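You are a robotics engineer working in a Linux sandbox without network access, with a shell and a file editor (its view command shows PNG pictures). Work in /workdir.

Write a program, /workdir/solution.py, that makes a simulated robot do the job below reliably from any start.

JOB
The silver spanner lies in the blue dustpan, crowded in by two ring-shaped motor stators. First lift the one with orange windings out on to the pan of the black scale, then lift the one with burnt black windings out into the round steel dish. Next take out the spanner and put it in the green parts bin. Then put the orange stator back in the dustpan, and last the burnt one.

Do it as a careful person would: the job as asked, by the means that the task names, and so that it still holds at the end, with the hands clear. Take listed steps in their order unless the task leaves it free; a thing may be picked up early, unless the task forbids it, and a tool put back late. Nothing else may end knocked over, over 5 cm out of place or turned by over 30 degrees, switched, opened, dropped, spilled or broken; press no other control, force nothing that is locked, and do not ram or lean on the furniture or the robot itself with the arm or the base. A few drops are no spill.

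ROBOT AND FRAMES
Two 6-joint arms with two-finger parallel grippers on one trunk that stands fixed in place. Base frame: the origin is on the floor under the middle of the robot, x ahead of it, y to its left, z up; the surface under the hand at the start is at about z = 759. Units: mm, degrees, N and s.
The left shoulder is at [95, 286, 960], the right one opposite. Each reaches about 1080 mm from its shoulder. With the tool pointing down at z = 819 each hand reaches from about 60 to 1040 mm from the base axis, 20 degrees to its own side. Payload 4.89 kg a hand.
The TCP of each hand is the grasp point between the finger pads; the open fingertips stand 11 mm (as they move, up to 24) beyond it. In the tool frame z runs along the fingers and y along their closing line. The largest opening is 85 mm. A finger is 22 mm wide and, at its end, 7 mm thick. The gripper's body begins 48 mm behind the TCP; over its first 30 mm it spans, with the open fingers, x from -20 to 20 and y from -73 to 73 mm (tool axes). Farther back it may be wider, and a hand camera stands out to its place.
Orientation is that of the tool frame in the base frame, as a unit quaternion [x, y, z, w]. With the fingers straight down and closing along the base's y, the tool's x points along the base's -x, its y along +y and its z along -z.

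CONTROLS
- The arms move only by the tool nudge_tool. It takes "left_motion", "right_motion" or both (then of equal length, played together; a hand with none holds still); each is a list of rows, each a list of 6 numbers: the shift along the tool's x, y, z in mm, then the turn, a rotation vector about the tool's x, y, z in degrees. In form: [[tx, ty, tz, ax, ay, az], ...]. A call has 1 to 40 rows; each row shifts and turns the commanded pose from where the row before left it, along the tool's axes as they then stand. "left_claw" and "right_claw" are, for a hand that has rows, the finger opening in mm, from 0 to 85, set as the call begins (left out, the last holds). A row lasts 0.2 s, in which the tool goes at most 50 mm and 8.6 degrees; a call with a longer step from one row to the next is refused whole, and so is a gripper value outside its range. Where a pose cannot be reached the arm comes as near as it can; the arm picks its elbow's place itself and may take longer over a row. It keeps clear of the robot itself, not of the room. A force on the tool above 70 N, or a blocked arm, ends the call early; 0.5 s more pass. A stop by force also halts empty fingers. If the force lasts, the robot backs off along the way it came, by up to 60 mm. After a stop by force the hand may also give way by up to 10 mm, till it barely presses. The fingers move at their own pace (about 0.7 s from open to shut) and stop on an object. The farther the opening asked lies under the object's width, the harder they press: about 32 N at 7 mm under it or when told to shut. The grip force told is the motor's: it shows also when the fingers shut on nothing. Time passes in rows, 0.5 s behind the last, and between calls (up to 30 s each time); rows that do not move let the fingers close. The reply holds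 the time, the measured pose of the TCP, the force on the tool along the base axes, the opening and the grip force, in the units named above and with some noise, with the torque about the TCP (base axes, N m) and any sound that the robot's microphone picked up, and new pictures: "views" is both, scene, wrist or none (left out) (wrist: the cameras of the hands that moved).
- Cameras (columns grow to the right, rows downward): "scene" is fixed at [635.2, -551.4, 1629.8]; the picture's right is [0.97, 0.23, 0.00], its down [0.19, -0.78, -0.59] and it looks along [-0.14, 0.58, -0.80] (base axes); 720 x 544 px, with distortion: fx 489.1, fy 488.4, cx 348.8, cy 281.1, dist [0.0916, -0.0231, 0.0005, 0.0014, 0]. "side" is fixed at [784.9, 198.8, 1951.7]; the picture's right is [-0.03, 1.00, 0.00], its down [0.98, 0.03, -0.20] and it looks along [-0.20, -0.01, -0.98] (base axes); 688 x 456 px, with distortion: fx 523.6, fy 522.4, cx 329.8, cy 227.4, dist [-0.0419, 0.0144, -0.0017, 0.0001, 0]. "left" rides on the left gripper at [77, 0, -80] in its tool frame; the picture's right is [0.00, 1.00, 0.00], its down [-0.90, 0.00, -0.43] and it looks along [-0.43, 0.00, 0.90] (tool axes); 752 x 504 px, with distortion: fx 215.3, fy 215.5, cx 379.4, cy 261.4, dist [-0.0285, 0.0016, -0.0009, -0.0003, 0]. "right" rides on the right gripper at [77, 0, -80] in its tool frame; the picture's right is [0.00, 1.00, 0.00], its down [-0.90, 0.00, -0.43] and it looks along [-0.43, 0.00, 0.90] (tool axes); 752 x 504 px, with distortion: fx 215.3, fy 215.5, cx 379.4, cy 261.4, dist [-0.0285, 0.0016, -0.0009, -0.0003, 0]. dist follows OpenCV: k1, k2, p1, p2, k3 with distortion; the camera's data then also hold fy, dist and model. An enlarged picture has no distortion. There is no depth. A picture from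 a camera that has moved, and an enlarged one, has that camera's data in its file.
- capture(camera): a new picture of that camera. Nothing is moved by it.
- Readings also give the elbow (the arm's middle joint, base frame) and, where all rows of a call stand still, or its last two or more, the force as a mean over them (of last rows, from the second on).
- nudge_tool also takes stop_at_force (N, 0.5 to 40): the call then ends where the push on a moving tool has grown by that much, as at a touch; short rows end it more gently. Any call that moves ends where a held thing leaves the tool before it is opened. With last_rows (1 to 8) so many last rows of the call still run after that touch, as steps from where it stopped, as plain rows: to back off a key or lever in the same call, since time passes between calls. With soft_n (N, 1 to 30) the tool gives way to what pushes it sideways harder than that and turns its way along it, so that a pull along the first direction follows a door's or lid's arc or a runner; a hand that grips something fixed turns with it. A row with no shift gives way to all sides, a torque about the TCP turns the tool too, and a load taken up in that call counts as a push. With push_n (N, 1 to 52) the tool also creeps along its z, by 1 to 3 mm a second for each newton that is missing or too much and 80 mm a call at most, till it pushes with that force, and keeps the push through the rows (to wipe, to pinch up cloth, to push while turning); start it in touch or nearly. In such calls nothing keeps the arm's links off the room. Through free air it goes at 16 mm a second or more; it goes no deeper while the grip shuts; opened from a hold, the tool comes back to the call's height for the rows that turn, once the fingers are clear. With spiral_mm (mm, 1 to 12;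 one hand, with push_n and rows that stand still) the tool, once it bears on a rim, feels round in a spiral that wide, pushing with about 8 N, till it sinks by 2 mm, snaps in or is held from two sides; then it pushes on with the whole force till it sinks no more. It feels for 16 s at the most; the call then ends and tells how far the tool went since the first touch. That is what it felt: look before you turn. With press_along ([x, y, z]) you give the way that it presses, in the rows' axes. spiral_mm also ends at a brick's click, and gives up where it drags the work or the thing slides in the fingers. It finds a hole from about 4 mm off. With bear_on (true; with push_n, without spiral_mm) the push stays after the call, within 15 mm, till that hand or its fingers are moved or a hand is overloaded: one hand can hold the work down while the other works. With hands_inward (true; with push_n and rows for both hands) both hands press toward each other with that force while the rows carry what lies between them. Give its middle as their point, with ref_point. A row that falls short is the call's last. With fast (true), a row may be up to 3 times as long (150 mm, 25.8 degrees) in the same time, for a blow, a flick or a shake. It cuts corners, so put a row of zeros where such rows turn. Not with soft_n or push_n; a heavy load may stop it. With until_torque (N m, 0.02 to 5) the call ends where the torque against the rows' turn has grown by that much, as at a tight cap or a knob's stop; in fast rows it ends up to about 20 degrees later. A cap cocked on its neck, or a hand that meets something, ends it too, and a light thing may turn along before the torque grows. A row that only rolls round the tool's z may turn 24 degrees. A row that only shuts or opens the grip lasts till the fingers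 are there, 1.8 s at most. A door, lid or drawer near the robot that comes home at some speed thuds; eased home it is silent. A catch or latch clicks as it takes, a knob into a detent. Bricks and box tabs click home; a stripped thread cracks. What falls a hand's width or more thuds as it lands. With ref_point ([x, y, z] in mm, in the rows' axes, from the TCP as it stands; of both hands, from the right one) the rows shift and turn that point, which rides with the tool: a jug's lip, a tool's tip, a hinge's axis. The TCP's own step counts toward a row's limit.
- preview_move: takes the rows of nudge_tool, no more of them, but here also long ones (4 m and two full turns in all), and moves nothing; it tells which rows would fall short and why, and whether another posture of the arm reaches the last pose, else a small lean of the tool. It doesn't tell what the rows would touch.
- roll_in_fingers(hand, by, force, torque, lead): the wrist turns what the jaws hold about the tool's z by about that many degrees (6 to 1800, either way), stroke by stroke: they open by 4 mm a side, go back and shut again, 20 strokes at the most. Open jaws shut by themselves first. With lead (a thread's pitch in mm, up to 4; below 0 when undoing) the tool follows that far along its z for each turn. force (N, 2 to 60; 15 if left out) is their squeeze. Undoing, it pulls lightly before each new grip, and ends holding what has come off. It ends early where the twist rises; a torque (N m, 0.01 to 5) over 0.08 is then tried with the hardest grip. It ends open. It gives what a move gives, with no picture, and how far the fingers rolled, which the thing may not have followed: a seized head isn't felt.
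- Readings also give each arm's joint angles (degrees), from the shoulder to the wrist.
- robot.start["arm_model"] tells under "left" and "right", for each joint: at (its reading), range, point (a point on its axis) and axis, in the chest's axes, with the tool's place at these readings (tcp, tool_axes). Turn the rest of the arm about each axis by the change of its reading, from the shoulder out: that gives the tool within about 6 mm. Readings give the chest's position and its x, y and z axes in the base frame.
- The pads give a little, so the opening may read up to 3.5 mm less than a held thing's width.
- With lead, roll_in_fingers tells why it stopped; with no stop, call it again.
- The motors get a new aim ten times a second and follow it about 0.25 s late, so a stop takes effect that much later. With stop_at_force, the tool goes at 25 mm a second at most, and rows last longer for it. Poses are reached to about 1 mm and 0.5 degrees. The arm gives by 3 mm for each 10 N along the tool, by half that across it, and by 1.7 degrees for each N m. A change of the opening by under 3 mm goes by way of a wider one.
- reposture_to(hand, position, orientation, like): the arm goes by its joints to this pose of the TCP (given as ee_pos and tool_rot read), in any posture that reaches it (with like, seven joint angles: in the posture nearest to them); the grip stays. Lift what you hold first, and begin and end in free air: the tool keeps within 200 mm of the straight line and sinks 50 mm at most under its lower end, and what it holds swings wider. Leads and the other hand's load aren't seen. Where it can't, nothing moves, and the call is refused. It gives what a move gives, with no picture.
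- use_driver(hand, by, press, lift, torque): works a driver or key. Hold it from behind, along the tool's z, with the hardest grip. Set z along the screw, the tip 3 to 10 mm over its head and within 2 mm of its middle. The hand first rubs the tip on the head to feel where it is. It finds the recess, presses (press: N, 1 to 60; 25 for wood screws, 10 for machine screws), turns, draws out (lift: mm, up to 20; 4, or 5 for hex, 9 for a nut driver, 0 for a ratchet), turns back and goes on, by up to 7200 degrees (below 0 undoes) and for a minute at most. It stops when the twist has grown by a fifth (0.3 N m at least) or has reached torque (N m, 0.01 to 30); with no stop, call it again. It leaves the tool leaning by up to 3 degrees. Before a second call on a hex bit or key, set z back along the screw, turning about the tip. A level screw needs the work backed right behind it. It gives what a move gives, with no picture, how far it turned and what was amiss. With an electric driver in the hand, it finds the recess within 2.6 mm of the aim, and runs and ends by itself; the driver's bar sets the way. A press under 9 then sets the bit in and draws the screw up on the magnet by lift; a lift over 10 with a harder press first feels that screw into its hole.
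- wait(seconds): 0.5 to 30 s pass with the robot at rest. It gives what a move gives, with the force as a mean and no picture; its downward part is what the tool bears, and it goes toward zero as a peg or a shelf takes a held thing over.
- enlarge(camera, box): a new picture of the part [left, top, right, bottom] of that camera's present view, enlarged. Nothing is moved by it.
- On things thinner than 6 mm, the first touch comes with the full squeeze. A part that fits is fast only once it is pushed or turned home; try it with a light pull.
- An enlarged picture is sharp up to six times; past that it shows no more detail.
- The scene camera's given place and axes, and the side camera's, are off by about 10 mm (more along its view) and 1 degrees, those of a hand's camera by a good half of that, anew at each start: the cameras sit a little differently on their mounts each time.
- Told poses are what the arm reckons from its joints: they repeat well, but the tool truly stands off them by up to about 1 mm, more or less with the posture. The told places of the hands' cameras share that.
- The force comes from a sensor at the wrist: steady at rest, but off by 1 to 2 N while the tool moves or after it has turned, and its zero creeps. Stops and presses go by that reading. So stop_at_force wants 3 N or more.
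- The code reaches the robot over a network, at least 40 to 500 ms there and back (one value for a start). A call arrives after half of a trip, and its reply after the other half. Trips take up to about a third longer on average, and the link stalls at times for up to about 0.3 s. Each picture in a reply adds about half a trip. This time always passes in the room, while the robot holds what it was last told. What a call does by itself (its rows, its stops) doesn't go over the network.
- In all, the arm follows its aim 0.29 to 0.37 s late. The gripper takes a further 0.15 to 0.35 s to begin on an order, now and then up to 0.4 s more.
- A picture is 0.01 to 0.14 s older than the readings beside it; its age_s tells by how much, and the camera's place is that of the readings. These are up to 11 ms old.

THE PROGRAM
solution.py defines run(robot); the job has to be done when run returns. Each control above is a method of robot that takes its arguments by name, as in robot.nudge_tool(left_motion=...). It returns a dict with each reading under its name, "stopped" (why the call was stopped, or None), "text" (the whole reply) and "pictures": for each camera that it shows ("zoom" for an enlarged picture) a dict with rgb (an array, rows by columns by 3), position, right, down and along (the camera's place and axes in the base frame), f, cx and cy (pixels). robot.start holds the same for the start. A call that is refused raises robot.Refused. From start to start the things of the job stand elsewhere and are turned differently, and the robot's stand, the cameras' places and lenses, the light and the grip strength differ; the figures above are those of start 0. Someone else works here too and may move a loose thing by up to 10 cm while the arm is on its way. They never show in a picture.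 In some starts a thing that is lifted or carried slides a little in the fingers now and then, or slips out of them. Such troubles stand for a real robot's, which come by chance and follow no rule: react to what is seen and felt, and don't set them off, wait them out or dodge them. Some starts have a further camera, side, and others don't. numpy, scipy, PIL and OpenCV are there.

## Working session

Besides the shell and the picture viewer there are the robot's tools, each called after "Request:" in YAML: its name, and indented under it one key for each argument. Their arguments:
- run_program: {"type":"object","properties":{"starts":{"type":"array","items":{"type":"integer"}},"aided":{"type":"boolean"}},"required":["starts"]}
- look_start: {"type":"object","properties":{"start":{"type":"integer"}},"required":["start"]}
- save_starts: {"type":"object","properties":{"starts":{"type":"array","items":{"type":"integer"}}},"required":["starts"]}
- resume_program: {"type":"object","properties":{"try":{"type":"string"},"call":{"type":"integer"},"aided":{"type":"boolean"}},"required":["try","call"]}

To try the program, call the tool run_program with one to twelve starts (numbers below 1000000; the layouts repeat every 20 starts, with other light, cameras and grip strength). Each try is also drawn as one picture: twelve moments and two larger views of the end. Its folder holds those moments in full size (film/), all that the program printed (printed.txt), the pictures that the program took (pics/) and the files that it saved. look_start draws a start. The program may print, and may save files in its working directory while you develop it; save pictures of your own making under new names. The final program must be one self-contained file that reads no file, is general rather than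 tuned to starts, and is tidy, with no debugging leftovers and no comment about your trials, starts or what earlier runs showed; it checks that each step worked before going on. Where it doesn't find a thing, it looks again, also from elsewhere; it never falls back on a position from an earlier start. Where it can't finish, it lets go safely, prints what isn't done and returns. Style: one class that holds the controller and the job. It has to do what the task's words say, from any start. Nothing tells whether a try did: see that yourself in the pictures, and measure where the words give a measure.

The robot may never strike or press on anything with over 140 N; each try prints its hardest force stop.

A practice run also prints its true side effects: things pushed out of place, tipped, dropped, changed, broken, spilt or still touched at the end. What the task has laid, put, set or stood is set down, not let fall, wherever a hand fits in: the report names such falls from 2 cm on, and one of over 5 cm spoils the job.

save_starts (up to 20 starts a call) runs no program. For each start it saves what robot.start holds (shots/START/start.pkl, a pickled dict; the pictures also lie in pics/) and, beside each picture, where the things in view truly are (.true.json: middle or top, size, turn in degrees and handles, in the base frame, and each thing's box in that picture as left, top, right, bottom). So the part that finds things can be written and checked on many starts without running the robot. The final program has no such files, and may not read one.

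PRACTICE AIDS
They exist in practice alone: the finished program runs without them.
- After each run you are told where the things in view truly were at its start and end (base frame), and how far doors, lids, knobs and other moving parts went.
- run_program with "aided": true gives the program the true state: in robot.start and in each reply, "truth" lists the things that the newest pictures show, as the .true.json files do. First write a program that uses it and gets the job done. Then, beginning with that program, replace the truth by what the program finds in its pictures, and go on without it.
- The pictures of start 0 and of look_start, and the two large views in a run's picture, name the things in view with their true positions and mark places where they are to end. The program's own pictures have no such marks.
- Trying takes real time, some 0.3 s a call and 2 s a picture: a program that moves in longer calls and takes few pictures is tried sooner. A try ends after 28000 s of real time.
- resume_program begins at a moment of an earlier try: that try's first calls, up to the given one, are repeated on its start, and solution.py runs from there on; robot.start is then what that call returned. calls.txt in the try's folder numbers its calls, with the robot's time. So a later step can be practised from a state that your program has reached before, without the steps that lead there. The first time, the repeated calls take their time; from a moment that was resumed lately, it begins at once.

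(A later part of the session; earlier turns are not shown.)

```bash
cd /workdir; ls; ls src dev; wc -l src/*; grep -E "BAD|MISS|PRINT|EVENT|plan|CRASH|INJECT" runs/021_start310/dev.txt | head -80
```

```text
dev
pics
runs
shots
solution.py
src
start0
view
dev:
aided1.py
base.py
baseq.py
build.sh
cal2.py
calib.py
dsub.py
inj_drop.py
inj_sp.py
inj_wall.py
lib.py
logs.py
meas.py
mosaic.py
res_sp.py
t_grip.py
t_plan.py
truth_tab.py
wrap.py

src:
p1_geom.py
p2_models.py
p3_vision.py
p4_calib.py
p5_job.py
  121 src/p1_geom.py
  190 src/p2_models.py
  193 src/p3_vision.py
   54 src/p4_calib.py
  662 src/p5_job.py
 1220 total
[  1    0.0] find dustpan n1  OK q 0.50 rival 0.30 tried 4 err [ -7.3 -10.1   0. ] yaw -0.4 tilt 0 BAD 0.5s
[  1    0.0] find dustpan n1  OK q 0.88 rival 0.50 tried 4 err [-6.2 -9.3  0. ] yaw -0.5 tilt 0 BAD 0.5s
[  1    0.0] find dustpan n1  OK q 0.81 rival 0.00 tried 4 err [  4.6 -11.7   0. ] yaw -0.6 tilt 0 BAD 0.5s
[ 36   76.9] plan orange stator scale right grasp [0. 0. 0.] 85 facing -0 slope 0 -> seat [ 690. -255.  800.] facing 0 cost 0.0 0.4s
[ 43   94.3] INJECT drop orange stator 16 of 19
[ 45   97.1] PRINT The orange stator is not in the fingers.
[ 55  105.8] plan orange stator scale right grasp [0. 0. 0.] 85 facing -1 slope 0 -> seat [ 689. -256.  800.] facing -0 cost 0.0 0.2s
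[ 73  137.2] PRINT Done: the orange stator to the scale.
[ 85  153.0] plan burnt stator dish left grasp [0. 0. 0.] 85 facing 0 slope 0 -> seat [703. 304. 796.] facing 75 cost 3.2 2.0s
[ 92  168.4] INJECT drop burnt stator 2 of 25
[ 94  171.2] PRINT The burnt stator is not in the fingers.
[104  179.9] plan burnt stator dish left grasp [0. 0. 0.] 85 facing -0 slope 0 -> seat [703. 304. 796.] facing 75 cost 3.1 1.6s
[122  220.4] PRINT Done: the burnt stator to the dish.
[123  224.3] EVENT moved box for tested parts [720. 605. 821.] -> [702. 545. 821.] 69.0 0
[137  237.8] plan spanner bin left grasp [-3. -0. 18.] 27 facing -90 slope 0 -> seat [704. 543. 786.] facing -22 cost 4.6 2.0s
[145  257.9] PRINT The spanner is not in the fingers.
[155  270.3] plan spanner bin left grasp [-3. -0. 18.] 27 facing -90 slope 0 -> seat [704. 543. 786.] facing -22 cost 4.6 2.0s
[174  316.3] PRINT Done: the spanner to the bin.
[186  335.4] plan orange stator dustpan right grasp [0. 0. 0.] 85 facing -0 slope 0 -> seat [751.  42. 785.] facing -0 cost 0.0 0.5s
[205  372.1] PRINT Done: the orange stator to the dustpan.
[212  378.7] plan burnt stator dustpan left grasp [0. 0. 4.] 85 facing 75 slope 0 -> seat [653.  44. 789.] facing -0 cost 1.5 0.6s
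[219  395.1] INJECT drop burnt stator 11 of 25
[221  397.9] PRINT The burnt stator is not in the fingers.
[231  407.5] plan burnt stator dustpan left grasp [0. 0. 0.] 85 facing 93 slope 56 -> seat [653.  42. 785.] facing 90 cost 6.1 1.2s
[239  435.6] find dustpan n1  MISS q 0.00 rival 0.00 tried 9 err [-56.6  59.4   0. ] yaw -81.9 tilt 0 0.4s
[239  435.6] PRINT The dustpan is no longer seen where it was.
[248  458.0] find burnt stator n2  MISS q 0.29 rival 0.00 tried 5 err [  1.6  -1.2 -13.6] yaw -4.4 tilt 0 0.3s
[248  458.0] find burnt stator n2  MISS q 0.29 rival 0.00 tried 13 err [  1.6  -1.2 -13.6] yaw -4.4 tilt 0 0.9s
[255  465.6] plan burnt stator dustpan left grasp [0. 0. 0.] 85 facing 91 slope 55 -> seat [653.  42. 785.] facing 90 cost 6.1 1.3s
[263  493.9] find dustpan n1  MISS q 0.00 rival 0.00 tried 9 err [-25.3 -10.    0. ] yaw -179.9 tilt 0 0.3s
[263  493.9] PRINT The dustpan is no longer seen where it was.
[272  515.8] find burnt stator n2  MISS q 0.26 rival 0.00 tried 5 err [  1.5  -1.5 -13.6] yaw -4.9 tilt 0 0.2s
[272  515.8] find burnt stator n2  MISS q 0.32 rival 0.00 tried 13 err [  1.9   9.8 -13.6] yaw -3.4 tilt 0 0.8s
[279  522.8] plan burnt stator dustpan left grasp [0. 0. 0.] 85 facing 92 slope 55 -> seat [652.  42. 785.] facing 90 cost 6.0 1.3s
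[287  554.3] find dustpan n1  MISS q 0.00 rival 0.00 tried 9 err [-23.2 -10.    0. ] yaw 180.0 tilt 0 0.3s
[287  554.3] PRINT The dustpan is no longer seen where it was.
[296  576.4] find burnt stator n2  MISS q 0.26 rival 0.00 tried 5 err [  1.6  -1.2 -13.6] yaw -6.0 tilt 0 0.3s
[296  576.4] find burnt stator n2  MISS q 0.32 rival 0.00 tried 13 err [  2.2  10.1 -13.6] yaw -3.7 tilt 0 1.0s
[303  584.0] plan burnt stator dustpan left grasp [0. 0. 0.] 85 facing 92 slope 55 -> seat [652.  42. 785.] facing 90 cost 6.0 1.5s
[311  615.1] find dustpan n1  MISS q 0.00 rival 0.00 tried 9 err [-56.8  66.    0. ] yaw -82.1 tilt 0 0.5s
[311  615.1] PRINT The dustpan is no longer seen where it was.
[320  637.7] find burnt stator n2  MISS q 0.26 rival 0.00 tried 5 err [  1.4  -1.6 -13.6] yaw -4.6 tilt 0 0.3s
[320  637.7] find burnt stator n2  MISS q 0.31 rival 0.00 tried 13 err [  1.8   9.8 -13.6] yaw -3.2 tilt 0 1.2s
[327  645.9] plan burnt stator dustpan left grasp [0. 0. 0.] 85 facing 92 slope 55 -> seat [652.  42. 785.] facing 90 cost 6.0 1.4s
[335  676.7] find dustpan n1  MISS q 0.00 rival 0.00 tried 9 err [-23.   -8.1   0. ] yaw -176.6 tilt 0 0.6s
[335  676.7] PRINT The dustpan is no longer seen where it was.
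[344  699.3] find burnt stator n2  MISS q 0.00 rival 0.00 tried 1 err [  1.7  -1.8 -13.6] yaw -2.8 tilt 0 0.1s
[344  699.3] find burnt stator n2  MISS q 0.29 rival 0.00 tried 13 err [  2.1   9.8 -13.6] yaw -2.9 tilt 0 1.1s
[351  708.0] plan burnt stator dustpan left grasp [0. 0. 0.] 85 facing 91 slope 55 -> seat [652.  42. 785.] facing 90 cost 6.0 1.7s
[359  740.3] find dustpan n1  MISS q 0.00 rival 0.00 tried 9 err [-57.1  58.4   0. ] yaw -81.6 tilt 0 0.7s
[359  740.3] PRINT The dustpan is no longer seen where it was.
[368  762.9] find burnt stator n2  MISS q 0.00 rival 0.00 tried 1 err [  1.3  -1.7 -13.6] yaw -4.3 tilt 0 0.1s
[368  762.9] find burnt stator n2  MISS q 0.30 rival 0.00 tried 13 err [ -3.7   8.9 -13.6] yaw 20.5 tilt 0 0.8s
[375  770.1] plan burnt stator dustpan left grasp [0. 0. 0.] 85 facing 91 slope 55 -> seat [652.  42. 785.] facing 90 cost 5.9 1.7s
[383  801.0] find dustpan n1  MISS q 0.00 rival 0.00 tried 9 err [-16.9 -10.5   0. ] yaw 179.8 tilt 0 0.6s
[383  801.0] PRINT The dustpan is no longer seen where it was.
[392  823.5] find burnt stator n2  MISS q 0.00 rival 0.00 tried 1 err [  1.6  -2.3 -13.6] yaw -3.3 tilt 0 0.1s
[392  823.5] find burnt stator n2  MISS q 0.24 rival 0.00 tried 13 err [  0.6  -3.  -13.6] yaw 4.1 tilt 0 1.3s
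[399  831.6] plan burnt stator dustpan left grasp [0. 0. 0.] 85 facing 90 slope 55 -> seat [652.  42. 785.] facing 90 cost 5.8 1.7s
[407  865.2] find dustpan n1  MISS q 0.00 rival 0.00 tried 9 err [-21.4 -10.1   0. ] yaw 179.9 tilt 0 0.7s
[407  865.2] PRINT The dustpan is no longer seen where it was.
[416  887.7] find burnt stator n2  MISS q 0.00 rival 0.00 tried 1 err [  1.   -2.8 -13.6] yaw -3.4 tilt 0 0.1s
[416  887.7] find burnt stator n2  MISS q 0.00 rival 0.00 tried 9 err [  1.   -2.9 -13.6] yaw -3.4 tilt 0 0.7s
[423  895.3] plan burnt stator dustpan left grasp [0. 0. 0.] 85 facing 90 slope 55 -> seat [652.  42. 785.] facing 90 cost 5.9 1.7s
[431  929.0] find dustpan n1  MISS q 0.00 rival 0.00 tried 9 err [-55.7  58.6   0. ] yaw -82.1 tilt 0 0.3s
[431  929.0] PRINT The dustpan is no longer seen where it was.
[440  950.7] find burnt stator n2  MISS q 0.30 rival 0.00 tried 5 err [  2.3   8.6 -13.6] yaw -4.3 tilt 0 0.2s
[440  950.7] find burnt stator n2  MISS q 0.28 rival 0.00 tried 13 err [ -3.2   9.  -13.6] yaw 21.6 tilt 0 0.9s
[447  957.8] plan burnt stator dustpan left grasp [0. 0. 0.] 85 facing 90 slope 55 -> seat [653.  42. 785.] facing 90 cost 5.9 1.3s
[455  985.3] find dustpan n1  MISS q 0.00 rival 0.00 tried 9 err [-56.9  57.4   0. ] yaw -82.4 tilt 0 0.3s
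[455  985.3] PRINT The dustpan is no longer seen where it was.
[464 1007.2] find burnt stator n2  MISS q 0.00 rival 0.00 tried 1 err [  2.3  -2.1 -13.6] yaw -1.3 tilt 0 0.1s
[464 1007.2] find burnt stator n2  MISS q 0.27 rival 0.00 tried 13 err [ -2.9   9.1 -13.6] yaw 23.6 tilt 0 0.9s
[471 1014.3] plan burnt stator dustpan left grasp [0. 0. 0.] 85 facing 90 slope 55 -> seat [652.  42. 785.] facing 90 cost 6.0 1.2s
[479 1042.0] find dustpan n1  MISS q 0.00 rival 0.00 tried 9 err [-56.6  58.1   0. ] yaw -82.6 tilt 0 0.4s
[479 1042.0] PRINT The dustpan is no longer seen where it was.
[484 1052.5] PRINT The burnt stator met something on its way down.
[486 1055.1] EVENT moved burnt stator [592. 149. 830.] -> [594. 237. 782.] 2.0 0
[491 1064.2] find burnt stator n2  MISS q 0.00 rival 0.00 tried 1 err [ -1.5 -85.6   0.4] yaw -7.0 tilt 0 0.1s
[498 1076.5] PRINT Not done: the burnt stator to the dustpan.
```

```bash
cd /workdir; cat dev/build.sh; cat src/p1*; cat src/p2*
```

```text
#!/bin/bash
# build.sh [final|dev] [extra file]
cd /workdir; cat src/p*.py > /tmp/sol.py
if [ "$1" != final ]; then cat dev/wrap.py $2 >> /tmp/sol.py; fi
python -m py_compile /tmp/sol.py && cp /tmp/sol.py solution.py && wc -l solution.py
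"""Clear a spanner out of a dustpan from between two motor stators, and put the stators back.

Every thing is found by laying a wire model of its edges over pictures from the hand cameras.
The same models, as sets of boxes, keep the hands clear of the things. Units: mm, degrees, N.
"""
import functools
import itertools
from types import SimpleNamespace as Record

import cv2
import numpy as np
from scipy import fft, ndimage
from scipy.optimize import least_squares
from scipy.spatial.transform import Rotation

BENCH = 759.0
X, Y, Z = np.eye(3)
FINGERS_DOWN = np.diag([-1.0, 1.0, -1.0])


# ---------------------------------------------------------------- geometry

def unit(v):
    return v / np.maximum(np.linalg.norm(v, axis=-1, keepdims=True), 1e-9)


def wrap(angle, period=360.0):
    return (angle + period / 2) % period - period / 2


def turn(vector):
    """The rotation matrix of a rotation vector in degrees."""
    return cv2.Rodrigues(np.radians(np.asarray(vector, float)))[0]


def turn_vector(rot):
    return Rotation.from_matrix(rot).as_rotvec(degrees=True)


def heading(v):
    return float(np.degrees(np.arctan2(v[1], v[0])))


def slope(axis):
    """The angle between an axis and the vertical."""
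    return float(np.degrees(np.arccos(min(1.0, abs(axis[2])))))


def pose(pos, rot=np.eye(3)):
    return Record(pos=np.array(pos, float), rot=np.array(rot, float))


def to_world(frame, points):
    return frame.pos + np.asarray(points, float) @ frame.rot.T


def to_local(frame, points):
    return (np.asarray(points, float) - frame.pos) @ frame.rot


def compose(frame, inner):
    return pose(to_world(frame, inner.pos), frame.rot @ inner.rot)


def relative(frame, other):
    return pose(to_local(frame, other.pos), frame.rot.T @ other.rot)


def is_near(frame, other, distance, angle):
    off = relative(frame, other)
    return bool(np.linalg.norm(off.pos) < distance and np.linalg.norm(turn_vector(off.rot)) < angle)


def shifted(frame, offset):
    return pose(frame.pos + offset, frame.rot)


def box(xs, ys, zs, rot=np.eye(3)):
    """A box between the given bounds, then turned about the origin."""
    bounds = np.array([xs, ys, zs], float)
    return Record(pos=rot @ bounds.mean(1), rot=rot, half=abs(bounds[:, 1] - bounds[:, 0]) / 2)


def enlarged(b, margin):
    return Record(pos=b.pos, rot=b.rot, half=b.half + margin)


def placed(frame, boxes):
    return [Record(half=b.half, **vars(compose(frame, b))) for b in boxes]


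def corners(b):
    return to_world(b, np.array(list(itertools.product((-1, 1), repeat=3))) * b.half)


def distance_to(boxes, points):
    """The least signed distance from any of the points to any of the boxes."""
    least = np.inf
    centre = points.mean(0)
    radius = np.linalg.norm(points - centre, axis=1).max()
    for b in boxes:
        if np.linalg.norm(np.maximum(abs(to_local(b, centre)) - b.half, 0)) - radius < least:
            excess = abs(to_local(b, points)) - b.half
            least = min(least, (np.linalg.norm(np.maximum(excess, 0), axis=1) + np.minimum(excess.max(1), 0)).min())
    return float(least)


def hidden_by(boxes, eye, points, skin=4.0):
    """Which points have one of the boxes between them and the eye."""
    hidden = np.zeros(len(points), bool)
    end = 1 - skin / np.linalg.norm(points - eye, axis=1)
    for b in boxes:
        start = to_local(b, eye)
        rays = to_local(b, points) - start
        rays[abs(rays) < 1e-9] = 1e-9
        core = np.maximum(b.half - 1.0, 0.3)
        first, second = (-core - start) / rays, (core - start) / rays
        enter, leave = np.minimum(first, second).max(1), np.maximum(first, second).min(1)
        hidden |= (enter < leave) & (enter < end) & (leave > 0)
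    return hidden


# ---------------------------------------------------------------- the hand

def hand_turned(facing=0.0, lean=0.0):
    """Fingers down, the hand camera looking along the heading `facing`, and the fingers leaning that way."""
    return turn(Z * facing) @ turn(-Y * lean) @ FINGERS_DOWN


def fingertip(opening):
    """How far the fingertips stand beyond the TCP: they swing forward as they close."""
    link = 57.2
    return 24.0 - link + np.sqrt(link ** 2 - (opening / 2 - 6) ** 2)


def hand_solids(opening):
    """The fingers (first eight boxes), the gripper's body, its camera and the wrist, in the tool frame."""
    tip, gap = fingertip(opening), opening / 2
    boxes = []
    for side in (-1, 1):
        boxes += [box((-11, 11), (gap * side, (gap + 7) * side), (tip - 37, tip)),
                  box((-11, 11), (gap * side, (gap + 14) * side), (tip - 40, tip - 6)),
                  box((-19, 19), (gap * 0.8 * side, (gap + 20 + 0.12 * opening) * side), (tip - 62, tip - 38)),
                  box((-19, 19), (0, (62 + 0.12 * opening) * side), (-95, tip - 62))]
    return boxes + [box((-34, 34), (-38, 38), (-200, -92)), box((-55, -30), (-17, 17), (-120, -80)),
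                    box((30, 96), (-15, 15), (-130, -82)), box((-50, 50), (-50, 50), (-302, -200))]


def surface_points(boxes, step=11.0):
    """Points along the edges and across the faces of boxes."""
    points = []
    for b in boxes:
        cells = np.array(list(itertools.product(*(np.linspace(-1, 1, 2 + min(int(2 * h / step), 5)) for h in b.half))))
        points.append(to_world(b, cells[abs(cells).max(1) == 1] * b.half))
    return np.vstack(points)


@functools.cache
def hand_points(opening):
    return surface_points(hand_solids(opening))


# ---------------------------------------------------------------- the things

def line(points, step, radius=0.0):
    """Edge samples (point, tangent, radius) along a polyline; with a radius, both flanks of a tube."""
    points = np.array(points, float)
    along = np.r_[0, np.cumsum(np.linalg.norm(np.diff(points, axis=0), axis=1))]
    count = max(1, round(along[-1] / step))
    at = (np.arange(count) + 0.5) * along[-1] / count
    piece = np.searchsorted(along, at) - 1
    tangents = unit(points[piece + 1] - points[piece])
    samples = points[piece] + tangents * (at - along[piece])[:, None]
    return np.vstack([np.column_stack([samples, tangents, np.full(count, r)]) for r in {radius, -radius}])


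def arc(x, y, z, r, start=0, end=360):
    angles = np.radians(np.linspace(start, end, 61))
    return np.column_stack([x + r * np.cos(angles), y + r * np.sin(angles), np.full(61, z)])


def rectangle(x0, x1, y0, y1, z):
    return [(x0, y0, z), (x1, y0, z), (x1, y1, z), (x0, y1, z), (x0, y0, z)]


def grid(xs, ys, z):
    return np.array([(x, y, z) for x in xs for y in ys], float)


def holder(edges, solids, patches, period, cell, middle, room, seat_turn):
    """A thing that stands on the bench and takes others in. edges: what shows as lines; solids: boxes, the
    floor first; patches: (colour, points); period: the turn after which it looks the same; cell: the grain at
    which to search for it; middle, room: where a thing's middle is in it, and by how much it may be off in x
    and y; seat_turn: a thing may be set in it turned by any multiple of this."""
    stance = Record(edges=np.vstack(edges), patches=patches, rot=np.eye(3), height=0.0, period=period, cell=cell)
    return Record(edges=stance.edges, solids=solids, patches=patches, period=period, stances=[stance], loose=False, rest=0.0,
                  in_view=0.3, face_on=0.0, good=0.62, middle=np.array(middle, float), room=np.array(room, float), seat_turn=seat_turn)


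def part(edges, solids, patches, stances, **traits):
    """A thing to be carried. stances: ways it may lie, the flat one first, as (rotation, height over the bench,
    period). Its traits are lookalikes: poses, from a flat one, that a search takes for it; in_view: the share of
    its edges that a good view shows; face_on: the least cosine between its z and a line of sight; good: the
    quality of fit beyond which no better is sought; tilt_axes: about which it may lie askew; rest: the height
    of its origin over what it lies flat on; grasps."""
    edges, grown = np.vstack(edges), [enlarged(b, 2) for b in solids]

    def from_above(rot, height, period):
        def upper(points):
            return ~hidden_by(grown, rot[2] * 1000, points, skin=8)
        shown = edges[upper(edges[:, :3])]
        return Record(edges=np.column_stack([shown[:, :3] @ rot.T, shown[:, 3:6] @ rot.T, shown[:, 6]]),
                      patches=[(colour, points[upper(points)] @ rot.T) for colour, points in patches],
                      rot=rot, height=height, period=period, cell=2.0)

    return Record(edges=edges, solids=solids, patches=patches, period=stances[0][2], loose=True,
                  stances=[from_above(*stance) for stance in stances], **traits)


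def grasp_at(tool, opening, width, cost):
    """The tool's pose in a thing's frame, the opening on the way in and out, and the width that is gripped."""
    return Record(opening=opening, width=width, cost=cost, **vars(tool))


def scale_shape():
    """x points away from the display."""
    outline = np.vstack([arc(88 * sx, 63 * sy, 18, 22, a, a + 90)
                         for sx, sy, a in ((1, 1, 0), (-1, 1, 90), (-1, -1, 180), (1, -1, 270))])
    return holder([line(np.vstack([outline, outline[:1]]), 7), line(rectangle(-98, -73, -30, 30, 18), 4)],
                  [box((-110, 110), (-85, 85), (0, 18))], [("dark", grid(range(-55, 100, 25), range(-70, 71, 28), 18))],
                  period=360, cell=4.0, middle=(18, 0, 18), room=(28, 28), seat_turn=90)


def dustpan_shape():
    """y points along the handle; the origin is the middle of the floor."""
    edges = [line([(-122, 83, 48), (122, 83, 48)], 7), line([(-120, -133, 1), (120, -133, 1)], 7),
             line([(-120, -89, 3), (120, -89, 3)], 7), line([(0, 95, 42), (0, 200, 52)], 7, 11.5)]
    solids = [box((-122, 122), (-133, 83), (0, 3)), box((-123, 123), (74, 84), (0, 48)),
              box((-13, 13), (84, 150), (0, 60)), box((-13, 13), (150, 210), (0, 64))]
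    for side in (-1, 1):
        edges.append(line([(122 * side, 83, 48), (122 * side, 31, 48), (121 * side, -125, 4)], 7))
        solids += [box((119 * side, 123 * side), (y0, y1), (0, top))
                   for y0, y1, top in ((0, 83, 48), (-45, 0, 37), (-90, -45, 24), (-125, -90, 12))]
    blue = np.vstack([grid(range(-100, 101, 40), (-70, -50, 55), 3), grid((0,), range(100, 200, 10), 48)])
    return holder(edges, solids, [("blue", blue), ("dark", grid(range(-100, 101, 20), (-110,), 1))],
                  period=360, cell=5.0, middle=(0, 0, 3), room=(85, 46), seat_turn=90)


def dish_shape():
    solids = [box((-45, 45), (-45, 45), (0, 13.5))]
    for spoke in (turn(Z * angle) for angle in range(0, 360, 20)):
        solids += [box((68, 75), (-13, 13), (28, 42), spoke), box((62, 72), (-12, 12), (0, 28), spoke)]
    return holder([line(arc(0, 0, 41, 73.7), 5), line(arc(0, 0, 14, 62), 7)], solids, [],
                  period=0, cell=3.0, middle=(0, 0, 13.5), room=(28, 28), seat_turn=15)


def bin_shape():
    """x points to the low, open end."""
    edges = [line([(115, -74, 124), (-116, -74, 124), (-116, 74, 124), (115, 74, 124)], 8),
             line(rectangle(-113, 113, -69, 69, 2), 10), line([(118, -70, 62), (118, 70, 62)], 10)]
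    solids = [box((-113, 113), (-69, 69), (0, 3)), box((-117, -110), (-75, 75), (0, 125)), box((111, 119), (-72, 72), (0, 62))]
    for side in (-1, 1):
        edges += [line([(113 * end, 69 * side, 0), (116 * end, 74 * side, 124)], 10) for end in (-1, 1)]
        solids += [box((-117, 117), (68 * side, 73 * side), (0, 70)), box((-117, 117), (71 * side, 75 * side), (70, 125))]
    return holder(edges, solids, [("green", grid(range(-90, 91, 36), (-45, 0, 45), 58))],
                  period=360, cell=5.0, middle=(0, 0, 3), room=(95, 64), seat_turn=180)


def stator_shape():
    """A square stack with a ring of windings on either face; z runs through the bore."""
    edges, solids = [line(arc(0, 0, z, 27.3), 5, 4.4) for z in (19, -19)], []
    for quarter in (turn(Z * angle) for angle in (0, 90, 180, 270)):
        for z in (7, -7):
            edges += [line(np.vstack([(36.5, -24, z), arc(0, 0, z, 43.8, 33.6, 56.4)]) @ quarter.T, 2.5),
                      line(arc(27.8, 27.8, z, 2.2) @ quarter.T, 2)]
        solids += [box((22, 36.5), (-27, 27), (-7, 7), quarter), box((22, 43), (-9, 9), (-7, 7), quarter @ turn(Z * 45))]
    solids += [box((23, 31), (-12, 12), (-23, 23), turn(Z * angle)) for angle in range(0, 360, 45)]
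    windings = np.vstack([arc(0, 0, z, radius)[1::2] for z in (20, -20) for radius in (25.5, 27.3, 29)])
    stances = [(np.eye(3), 30, 90), (np.eye(3), 65, 90), (turn(X * 73), 40, 360), (turn(X * 90), 40, 180)]
    stances += [(turn(X * tilt) @ turn(Z * spin), 45, 360) for tilt in (22, 45) for spin in (0, 45)]
    grasps = []
    for face, facing in itertools.product((pose(0 * X), pose(0 * X, turn(X * 180))), (0, 90, 180, 270)):
        for rise, lean in itertools.product((0, 4, 8), (0, 10, -10, 20, -20, 35, -35, 45, -45, 55, -55)):
            grasps.append(grasp_at(compose(face, pose(Z * rise, hand_turned(facing, lean))), 85, 73, rise + 0.05 * abs(lean)))
        for side in (-1, 1):
            rot = hand_turned(facing)     # one finger in the bore, the other on a flat of the stack
            grasps.append(grasp_at(compose(face, pose(Z * 14 + rot[:, 1] * 28.4 * side, rot)), 30, 16.3, 20))
    return part(edges, solids, [("warm", windings)], stances, lookalikes=[], in_view=0.45, face_on=0.0, good=0.58,
                tilt_axes=[X, Y], rest=23.4, grasps=grasps)


def spanner_shape():
    """x points from the jaw to the ring."""
    edges = [line(arc(76, 0, 4.3, 10.3), 2.5), line(arc(76, 0, 4.3, 6.8), 2.5), line(arc(-73, 0, 3, 14.7, -125, 125), 2.5)]
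    for side in (-1, 1):
        edges.append(line([(x, half * side, 1) for x, half in ((-60, 8.8), (-45, 7.2), (-9, 6.5), (48, 5.6), (64, 6.2))], 5))
    solids = [box((-60, 66), (-7, 7), (-2, 2)), box((-87, -60), (-14, 14), (-3, 3)), box((66, 87), (-10, 10), (-4, 4))]
    stances = [(turn(Y * tilt), height, 360) for tilt, height in
               ((0, 12), (0, 45), (0, 70), (15, 28), (-15, 28), (20, 55), (-20, 55), (40, 65), (-40, 65))]
    on_edge = [pose(Z * 7, turn(Z * end) @ turn(X * roll)) for end in (0, 180) for roll in (90, -90)]
    rest, opening, grasps = 5.3, 27, []
    for facing, lean, along in itertools.product((0, 180), (0, 12, -12, 24, -24, 40, -40), (0, -12, 12, -25, 25, -34, 45)):
        rot = hand_turned(facing, lean)   # the fingertips' lowest corners stand on what the spanner lies on
        tool = pose(X * (along - 3) + Z * (11 * abs(rot[2, 0]) - rest) - rot[:, 2] * fingertip(opening), rot)
        grasps.append(grasp_at(tool, opening, 13.6, 0.3 * abs(along) + 0.3 * max(0, abs(lean) - 24)))
    return part(edges, solids, [], stances, lookalikes=on_edge, in_view=0.7, face_on=0.5, good=0.66,
                tilt_axes=[Y], rest=rest, grasps=grasps)


SHAPES = {"scale": scale_shape(), "dustpan": dustpan_shape(), "dish": dish_shape(), "bin": bin_shape(),
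          "orange stator": stator_shape(), "burnt stator": stator_shape(), "spanner": spanner_shape()}
```

```bash
cd /workdir; cat src/p3*; cat src/p4*
```

```text
# ---------------------------------------------------------------- vision

def make_view(picture, mount=np.zeros(6), cover=()):
    """A picture with its camera. mount: how the camera sits off its told place; cover: boxes that ride with it."""
    told = pose(picture["position"], Rotation.from_matrix(
        np.column_stack([picture["right"], picture["down"], picture["along"]])).as_matrix())
    view = compose(told, pose(mount[:3], turn(mount[3:])))
    view.told, view.rgb = told, np.ascontiguousarray(picture["rgb"])
    view.focus = np.array([picture["f"], picture.get("fy", picture["f"])])
    view.centre = np.array([picture["cx"], picture["cy"]])
    view.lens = np.array(picture.get("dist", np.zeros(5)), float)
    view.clear = np.zeros(view.rgb.shape[:2], np.uint8)
    view.clear[2:-2, 2:-2] = 1
    for b in cover:
        points = surface_points([enlarged(b, 2)], 30)
        points = points[to_local(view, points)[:, 2] > 15]
        if len(points) > 2:
            cv2.fillConvexPoly(view.clear, cv2.convexHull(project(view, points).astype(np.int32)), 0)
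    view.gain = 215 / max(np.percentile(view.rgb[::4, ::4].max(2)[view.clear[::4, ::4] > 0], 92), 90)
    view.edges = edge_field(view.rgb, view.gain)
    view.grain = max(0.7, 3 * np.sqrt(np.percentile(np.linalg.norm(view.edges[::4, ::4], axis=2), 30)))
    return view


def project(view, points):
    local = to_local(view, points)
    depth = np.maximum(local[..., 2], 1.0)
    x, y = local[..., 0] / depth, local[..., 1] / depth
    k1, k2, p1, p2, k3 = view.lens[:5]
    r2 = np.minimum(x * x + y * y, 6.0)
    radial = 1 + r2 * (k1 + r2 * (k2 + r2 * k3))
    bent = np.stack([x * radial + 2 * p1 * x * y + p2 * (r2 + 2 * x * x),
                     y * radial + 2 * p2 * x * y + p1 * (r2 + 2 * y * y)], -1)
    return np.clip(bent * view.focus + view.centre, -5000, 5000).astype(np.float32)


def sample(image, pixels, method=cv2.INTER_LINEAR):
    """The image's values at a list or a table of pixels; zero outside it."""
    table = pixels.reshape(len(pixels), -1, 2)
    return cv2.remap(image, table, None, method).reshape(pixels.shape[:-1] + image.shape[2:])


def edge_field(rgb, gain):
    """Per pixel, the squared colour gradient as a vector at twice its angle, so that its sign drops out."""
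    lab = cv2.GaussianBlur(cv2.cvtColor(np.clip(rgb * np.float32(gain / 255), 0, 1), cv2.COLOR_RGB2Lab), (0, 0), 0.8)
    dx, dy = (cv2.Sobel(lab, cv2.CV_32F, i, 1 - i, scale=1 / 8) for i in (1, 0))
    return np.dstack([(dx * dx - dy * dy).sum(2), 2 * (dx * dy).sum(2)])


def colour_mask(colour, rgb, gain):
    r, g, b = np.moveaxis(rgb * np.float32(gain), -1, 0)
    if colour == "dark":
        return (np.maximum(r, b) < 105) & (b - r < 35) & (g - r < 20)
    if colour == "blue":
        return b - r > 0.25 * (b + 15)
    if colour == "green":
        return g - np.maximum(r, b) > 0.13 * (g + 15)
    if colour == "warm":
        return (r - b > 0.2 * (r + 12)) & (r > 0.92 * g)
    return (r - g > 30) & (r - g > g - b)     # copper


def level_map(view, area, z, cell):
    """The picture laid on the level z, rows along x and columns along y, and where it shows that level."""
    xs, ys = np.meshgrid(np.arange(area[0], area[1], cell), np.arange(area[2], area[3], cell), indexing="ij")
    pixels = project(view, np.dstack([xs, ys, np.full(xs.shape, z)]))
    stride = np.median(np.linalg.norm(np.diff(pixels[::8], axis=1), axis=2))
    image = cv2.GaussianBlur(view.rgb, (0, 0), min(0.4 * stride, 5)) if stride > 1.5 else view.rgb
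    return sample(image, pixels), sample(view.clear, pixels, cv2.INTER_NEAREST)


def search(stance, view, area, count):
    """The likeliest poses of a thing in a stance within the area, from one view."""
    cell, z = stance.cell, BENCH + stance.height
    radius = np.linalg.norm(stance.edges[:, :2], axis=1).max() + cell * 3
    pad = int(radius / cell)
    wide = (area[0] - pad * cell, area[1] + pad * cell, area[2] - pad * cell, area[3] + pad * cell)
    sight = np.array([np.mean(area[:2]), np.mean(area[2:]), z]) - view.pos
    edges = stance.edges[abs(stance.edges[:, 5]) < 0.97]
    points = edges[:, :3] + np.cross(edges[:, 3:6], Z) * edges[:, 6:]
    bands = np.round(points[:, 2] / max(8.0, 4 * cell))
    layers = [(None, points[bands == band], edges[bands == band, 3:6]) for band in np.unique(bands)]
    layers += [(colour, spots, None) for colour, spots in stance.patches]
    spectra = []
    for colour, spots, _ in layers:
        rgb, clear = level_map(view, wide, z + spots[:, 2].mean(), cell)
        if colour:
            evidence = colour_mask(colour, rgb, view.gain)
        else:
            field = edge_field(rgb, view.gain)
            power = np.linalg.norm(field, axis=2)
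            evidence = (-field[..., 0] + 1j * field[..., 1]) / (0.5 * power + 0.7 * cv2.GaussianBlur(power, (0, 0), 2.5) + 2)
        rows, columns = evidence.shape
        size = (fft.next_fast_len(rows), fft.next_fast_len(columns))
        spectra.append(fft.fft2((evidence * cv2.erode(clear, np.ones((5, 5), np.uint8))).astype(np.complex64), size))
    best, best_yaw = np.full(size, -np.inf), np.zeros(size)
    for yaw in np.linspace(0, stance.period, max(1, int(np.radians(stance.period) * radius / cell / 2.2)), endpoint=False):
        total, rot = 0, turn(Z * yaw)
        for (colour, spots, tangents), spectrum in zip(layers, spectra):
            if colour:
                weights = 0.35 / len(spots) / len(stance.patches)
            else:
                runs = tangents @ rot.T - tangents[:, 2:] * sight / sight[2]
                weights = np.exp(-2j * np.arctan2(runs[:, 0], -runs[:, 1])) / len(edges)
            cells = np.round(spots @ rot.T / cell).astype(int)
            kernel = np.zeros(size, np.complex64)
            np.add.at(kernel, (-cells[:, 0], -cells[:, 1]), weights)
            total = total + spectrum * fft.fft2(kernel)
        score = fft.ifft2(total).real
        best_yaw[score > best] = yaw
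        best = np.maximum(best, score)
    best, best_yaw = best[pad:rows - pad, pad:columns - pad], best_yaw[pad:rows - pad, pad:columns - pad]
    peaks = np.argwhere(best == ndimage.maximum_filter(best, 5))
    peaks = peaks[np.argsort(-best[tuple(peaks.T)])[:count]]
    return [pose([area[0] + i * cell, area[2] + j * cell, z], turn(Z * best_yaw[i, j]) @ stance.rot) for i, j in peaks]


def match_edges(view, points, tangents, radii, reach):
    """For each edge sample: its normal across the line of sight, how far along it the picture has a like edge
    (within about the reach), and how plain that edge is, from 0 to 1."""
    normals = unit(np.cross(tangents, points - view.pos))
    points = points + normals * radii[:, None]
    pixel = np.linalg.norm(points - view.pos, axis=1).mean() / view.focus[0]
    reach = max(reach, 0.8 * pixel)
    steps = np.linspace(-2 * reach, 2 * reach, 2 * int(np.clip(3 * reach / pixel, 6, 40)) + 1)
    run = project(view, points + tangents) - project(view, points)
    across = 2 * np.arctan2(run[:, 0], -run[:, 1])
    field = sample(view.edges, project(view, points[:, None] + steps[:, None] * normals[:, None]))
    along = field[..., 0] * np.cos(across)[:, None] + field[..., 1] * np.sin(across)[:, None]
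    strength = np.sqrt(np.maximum(along, 0))
    before, here, after = strength[:, :-2], strength[:, 1:-1], strength[:, 2:]
    aligned = (along > 0.75 * np.linalg.norm(field, axis=2))[:, 1:-1]
    plain = ((here > before) & (here >= after) & aligned) * here ** 2 / (here ** 2 + view.grain ** 2)
    plain = plain * np.exp(-0.5 * (steps[1:-1] / reach) ** 2)
    pick = (np.arange(len(points)), (plain * here ** 0.25).argmax(1))
    bend = np.minimum(before[pick] - 2 * here[pick] + after[pick], -1e-6)
    offsets = steps[1:-1][pick[1]] + np.clip((before[pick] - after[pick]) / (2 * bend), -0.5, 0.5) * (steps[1] - steps[0])
    return normals, offsets, plain[pick]


def visible_edges(model, frame, view, others):
    points = to_world(frame, model.edges[:, :3])
    shown = sample(view.clear, project(view, points), cv2.INTER_NEAREST) > 0
    shown &= abs(unit(view.pos - frame.pos) @ frame.rot[:, 2]) >= model.face_on
    flanks = points + unit(np.cross(model.edges[:, 3:6] @ frame.rot.T, points - view.pos)) * model.edges[:, 6:] * 1.4
    return model.edges[shown & ~hidden_by(placed(frame, model.solids) + list(others), view.pos, flanks)]


def fit(model, frame, views, others, reach, askew=False):
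    """Draw a model on to the edges in the views; its height and tilt stay unless it may lie askew. The result
    has a quality: how well the pictures bear out its visible edges, and less if most edges are hidden."""
    frame = pose(frame.pos, frame.rot)
    lever = np.linalg.norm(model.edges[:, :3], axis=1).mean()
    reaches = [r for r in (10, 6, 6, 4, 4, 2.5, 2.5, 1.6, 1.2, 1.0, 1.0) if r <= reach]
    for index, reach in enumerate(reaches):
        if index % 3 == 0:
            shown = [(view, visible_edges(model, frame, view, others)) for view in views]
            shown = [(view, edges) for view, edges in shown if len(edges) > 5]
        if not shown:
            return Record(quality=0.0, **vars(frame))
        shifts = np.array([X, Y, Z] if askew else [X, Y])
        turns = np.array([Z * (model.period > 0)] + [frame.rot @ axis for axis in (model.tilt_axes if askew else [])]) / lever
        rows, offsets, plain = [], [], []
        for view, edges in shown:
            points = to_world(frame, edges[:, :3])
            normals, offset, weight = match_edges(view, points, edges[:, 3:6] @ frame.rot.T, edges[:, 6], reach)
            rows.append(np.hstack([normals @ shifts.T, np.cross(points - frame.pos, normals) @ turns.T]))
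            offsets.append(offset)
            plain.append(weight)
        rows, offsets, plain = np.vstack(rows), np.concatenate(offsets), np.concatenate(plain)
        weights = plain
        for _ in range(3):
            step = np.linalg.solve(rows.T @ (rows * weights[:, None]) + 0.1 * np.eye(rows.shape[1]), rows.T @ (offsets * weights))
            weights = plain / (1 + ((offsets - rows @ step) / (0.5 * reach)) ** 2)
        frame = pose(frame.pos + step[:len(shifts)] @ shifts, turn(np.degrees(step[len(shifts):] @ turns)) @ frame.rot)
    share = max(len(edges) for _, edges in shown) / len(model.edges)
    return Record(quality=float(plain.mean()) * min(1.0, share / model.in_view), **vars(frame))


def best_of(fits):
    return max(fits, key=lambda found: found.quality)


def colour_share(colour, points, views, others=()):
    """The share of the visible points that have this colour."""
    hits = []
    for view in views:
        pixels = project(view, points)
        shown = (sample(view.clear, pixels, cv2.INTER_NEAREST) > 0) & ~hidden_by(others, view.pos, points)
        hits += list(colour_mask(colour, sample(view.rgb, pixels), view.gain)[shown])
    return float(np.mean(hits)) if hits else 0.0



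def match_patches(first, second, window):
    """Cells of two grey maps (each with its mask) that show the same detail: rows of (i, j, i, j)."""
    half, pairs = 8, []
    mask = first[1] & second[1]
    spots = cv2.goodFeaturesToTrack(first[0], 250, 0.01, 6, mask=mask, blockSize=7)
    for j, i in [] if spots is None else spots[:, 0].astype(int):
        span = half + window
        if min(i, j, mask.shape[0] - 1 - i, mask.shape[1] - 1 - j) < span:
            continue
        likeness = cv2.matchTemplate(second[0][i - span:i + span + 1, j - span:j + span + 1],
                                     first[0][i - half:i + half + 1, j - half:j + half + 1], cv2.TM_CCOEFF_NORMED)
        a, b = np.unravel_index(likeness.argmax(), likeness.shape)
        if likeness[a, b] < 0.8 or min(a, b) == 0 or max(a, b) == 2 * window:
            continue
        top = likeness[a - 1:a + 2, b - 1:b + 2]
        twist = (top[2, 2] + top[0, 0] - top[2, 0] - top[0, 2]) / 4
        bend = np.array([[top[2, 1] + top[0, 1] - 2 * top[1, 1], twist], [twist, top[1, 2] + top[1, 0] - 2 * top[1, 1]]])
        if np.linalg.eigvalsh(bend)[1] < -0.01:
            fine = np.linalg.solve(bend, [(top[2, 1] - top[0, 1]) / 2, (top[1, 2] - top[1, 0]) / 2])
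            pairs.append((i, j, i + a - window - fine[0], j + b - window - fine[1]))
    return np.array(pairs).reshape(-1, 4)


def remounted(view, mount):
    return Record(**{**vars(view), **vars(compose(view.told, pose(mount[:3], turn(mount[3:]))))})


def calibrate(views, area):
    """How a hand's camera sits off its told place, and how many details bear that out: with the right
    answer, the lines of sight to one detail from two poses of the hand meet."""
    z, cell, mount = BENCH + 20, 1.5, np.zeros(6)

    def sight_lines(view, cells):
        return to_local(view, np.column_stack([area[0] + cells[:, 0] * cell, area[2] + cells[:, 1] * cell, np.full(len(cells), z)]))

    def gaps(trial):
        eyes = [remounted(view, trial) for view in views]
        return np.concatenate([unit(np.cross(first @ eyes[a].rot.T, second @ eyes[b].rot.T)) @ (eyes[b].pos - eyes[a].pos)
                               for a, b, first, second in pairs])

    for window, tolerances in ((22, (4, 1.5)), (14, (1.5, 0.6))):
        views = [remounted(view, mount) for view in views]
        maps = [(cv2.GaussianBlur(cv2.cvtColor(rgb, cv2.COLOR_RGB2GRAY).astype(np.float32), (0, 0), 0.8),
                 cv2.erode(clear, np.ones((17, 17), np.uint8))) for rgb, clear in (level_map(view, area, z, cell) for view in views)]
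        pairs = []
        for a, b in itertools.combinations(range(len(views)), 2):
            cells = match_patches(maps[a], maps[b], window)
            pairs.append((a, b, sight_lines(views[a], cells[:, :2]), sight_lines(views[b], cells[:, 2:])))
        for tolerance in tolerances:
            mount = least_squares(lambda trial: np.r_[gaps(trial), trial / [20, 20, 20, 2, 2, 2]], mount,
                                  loss="cauchy", f_scale=tolerance).x
    return mount, int((abs(gaps(mount)) < 0.8).sum())
```

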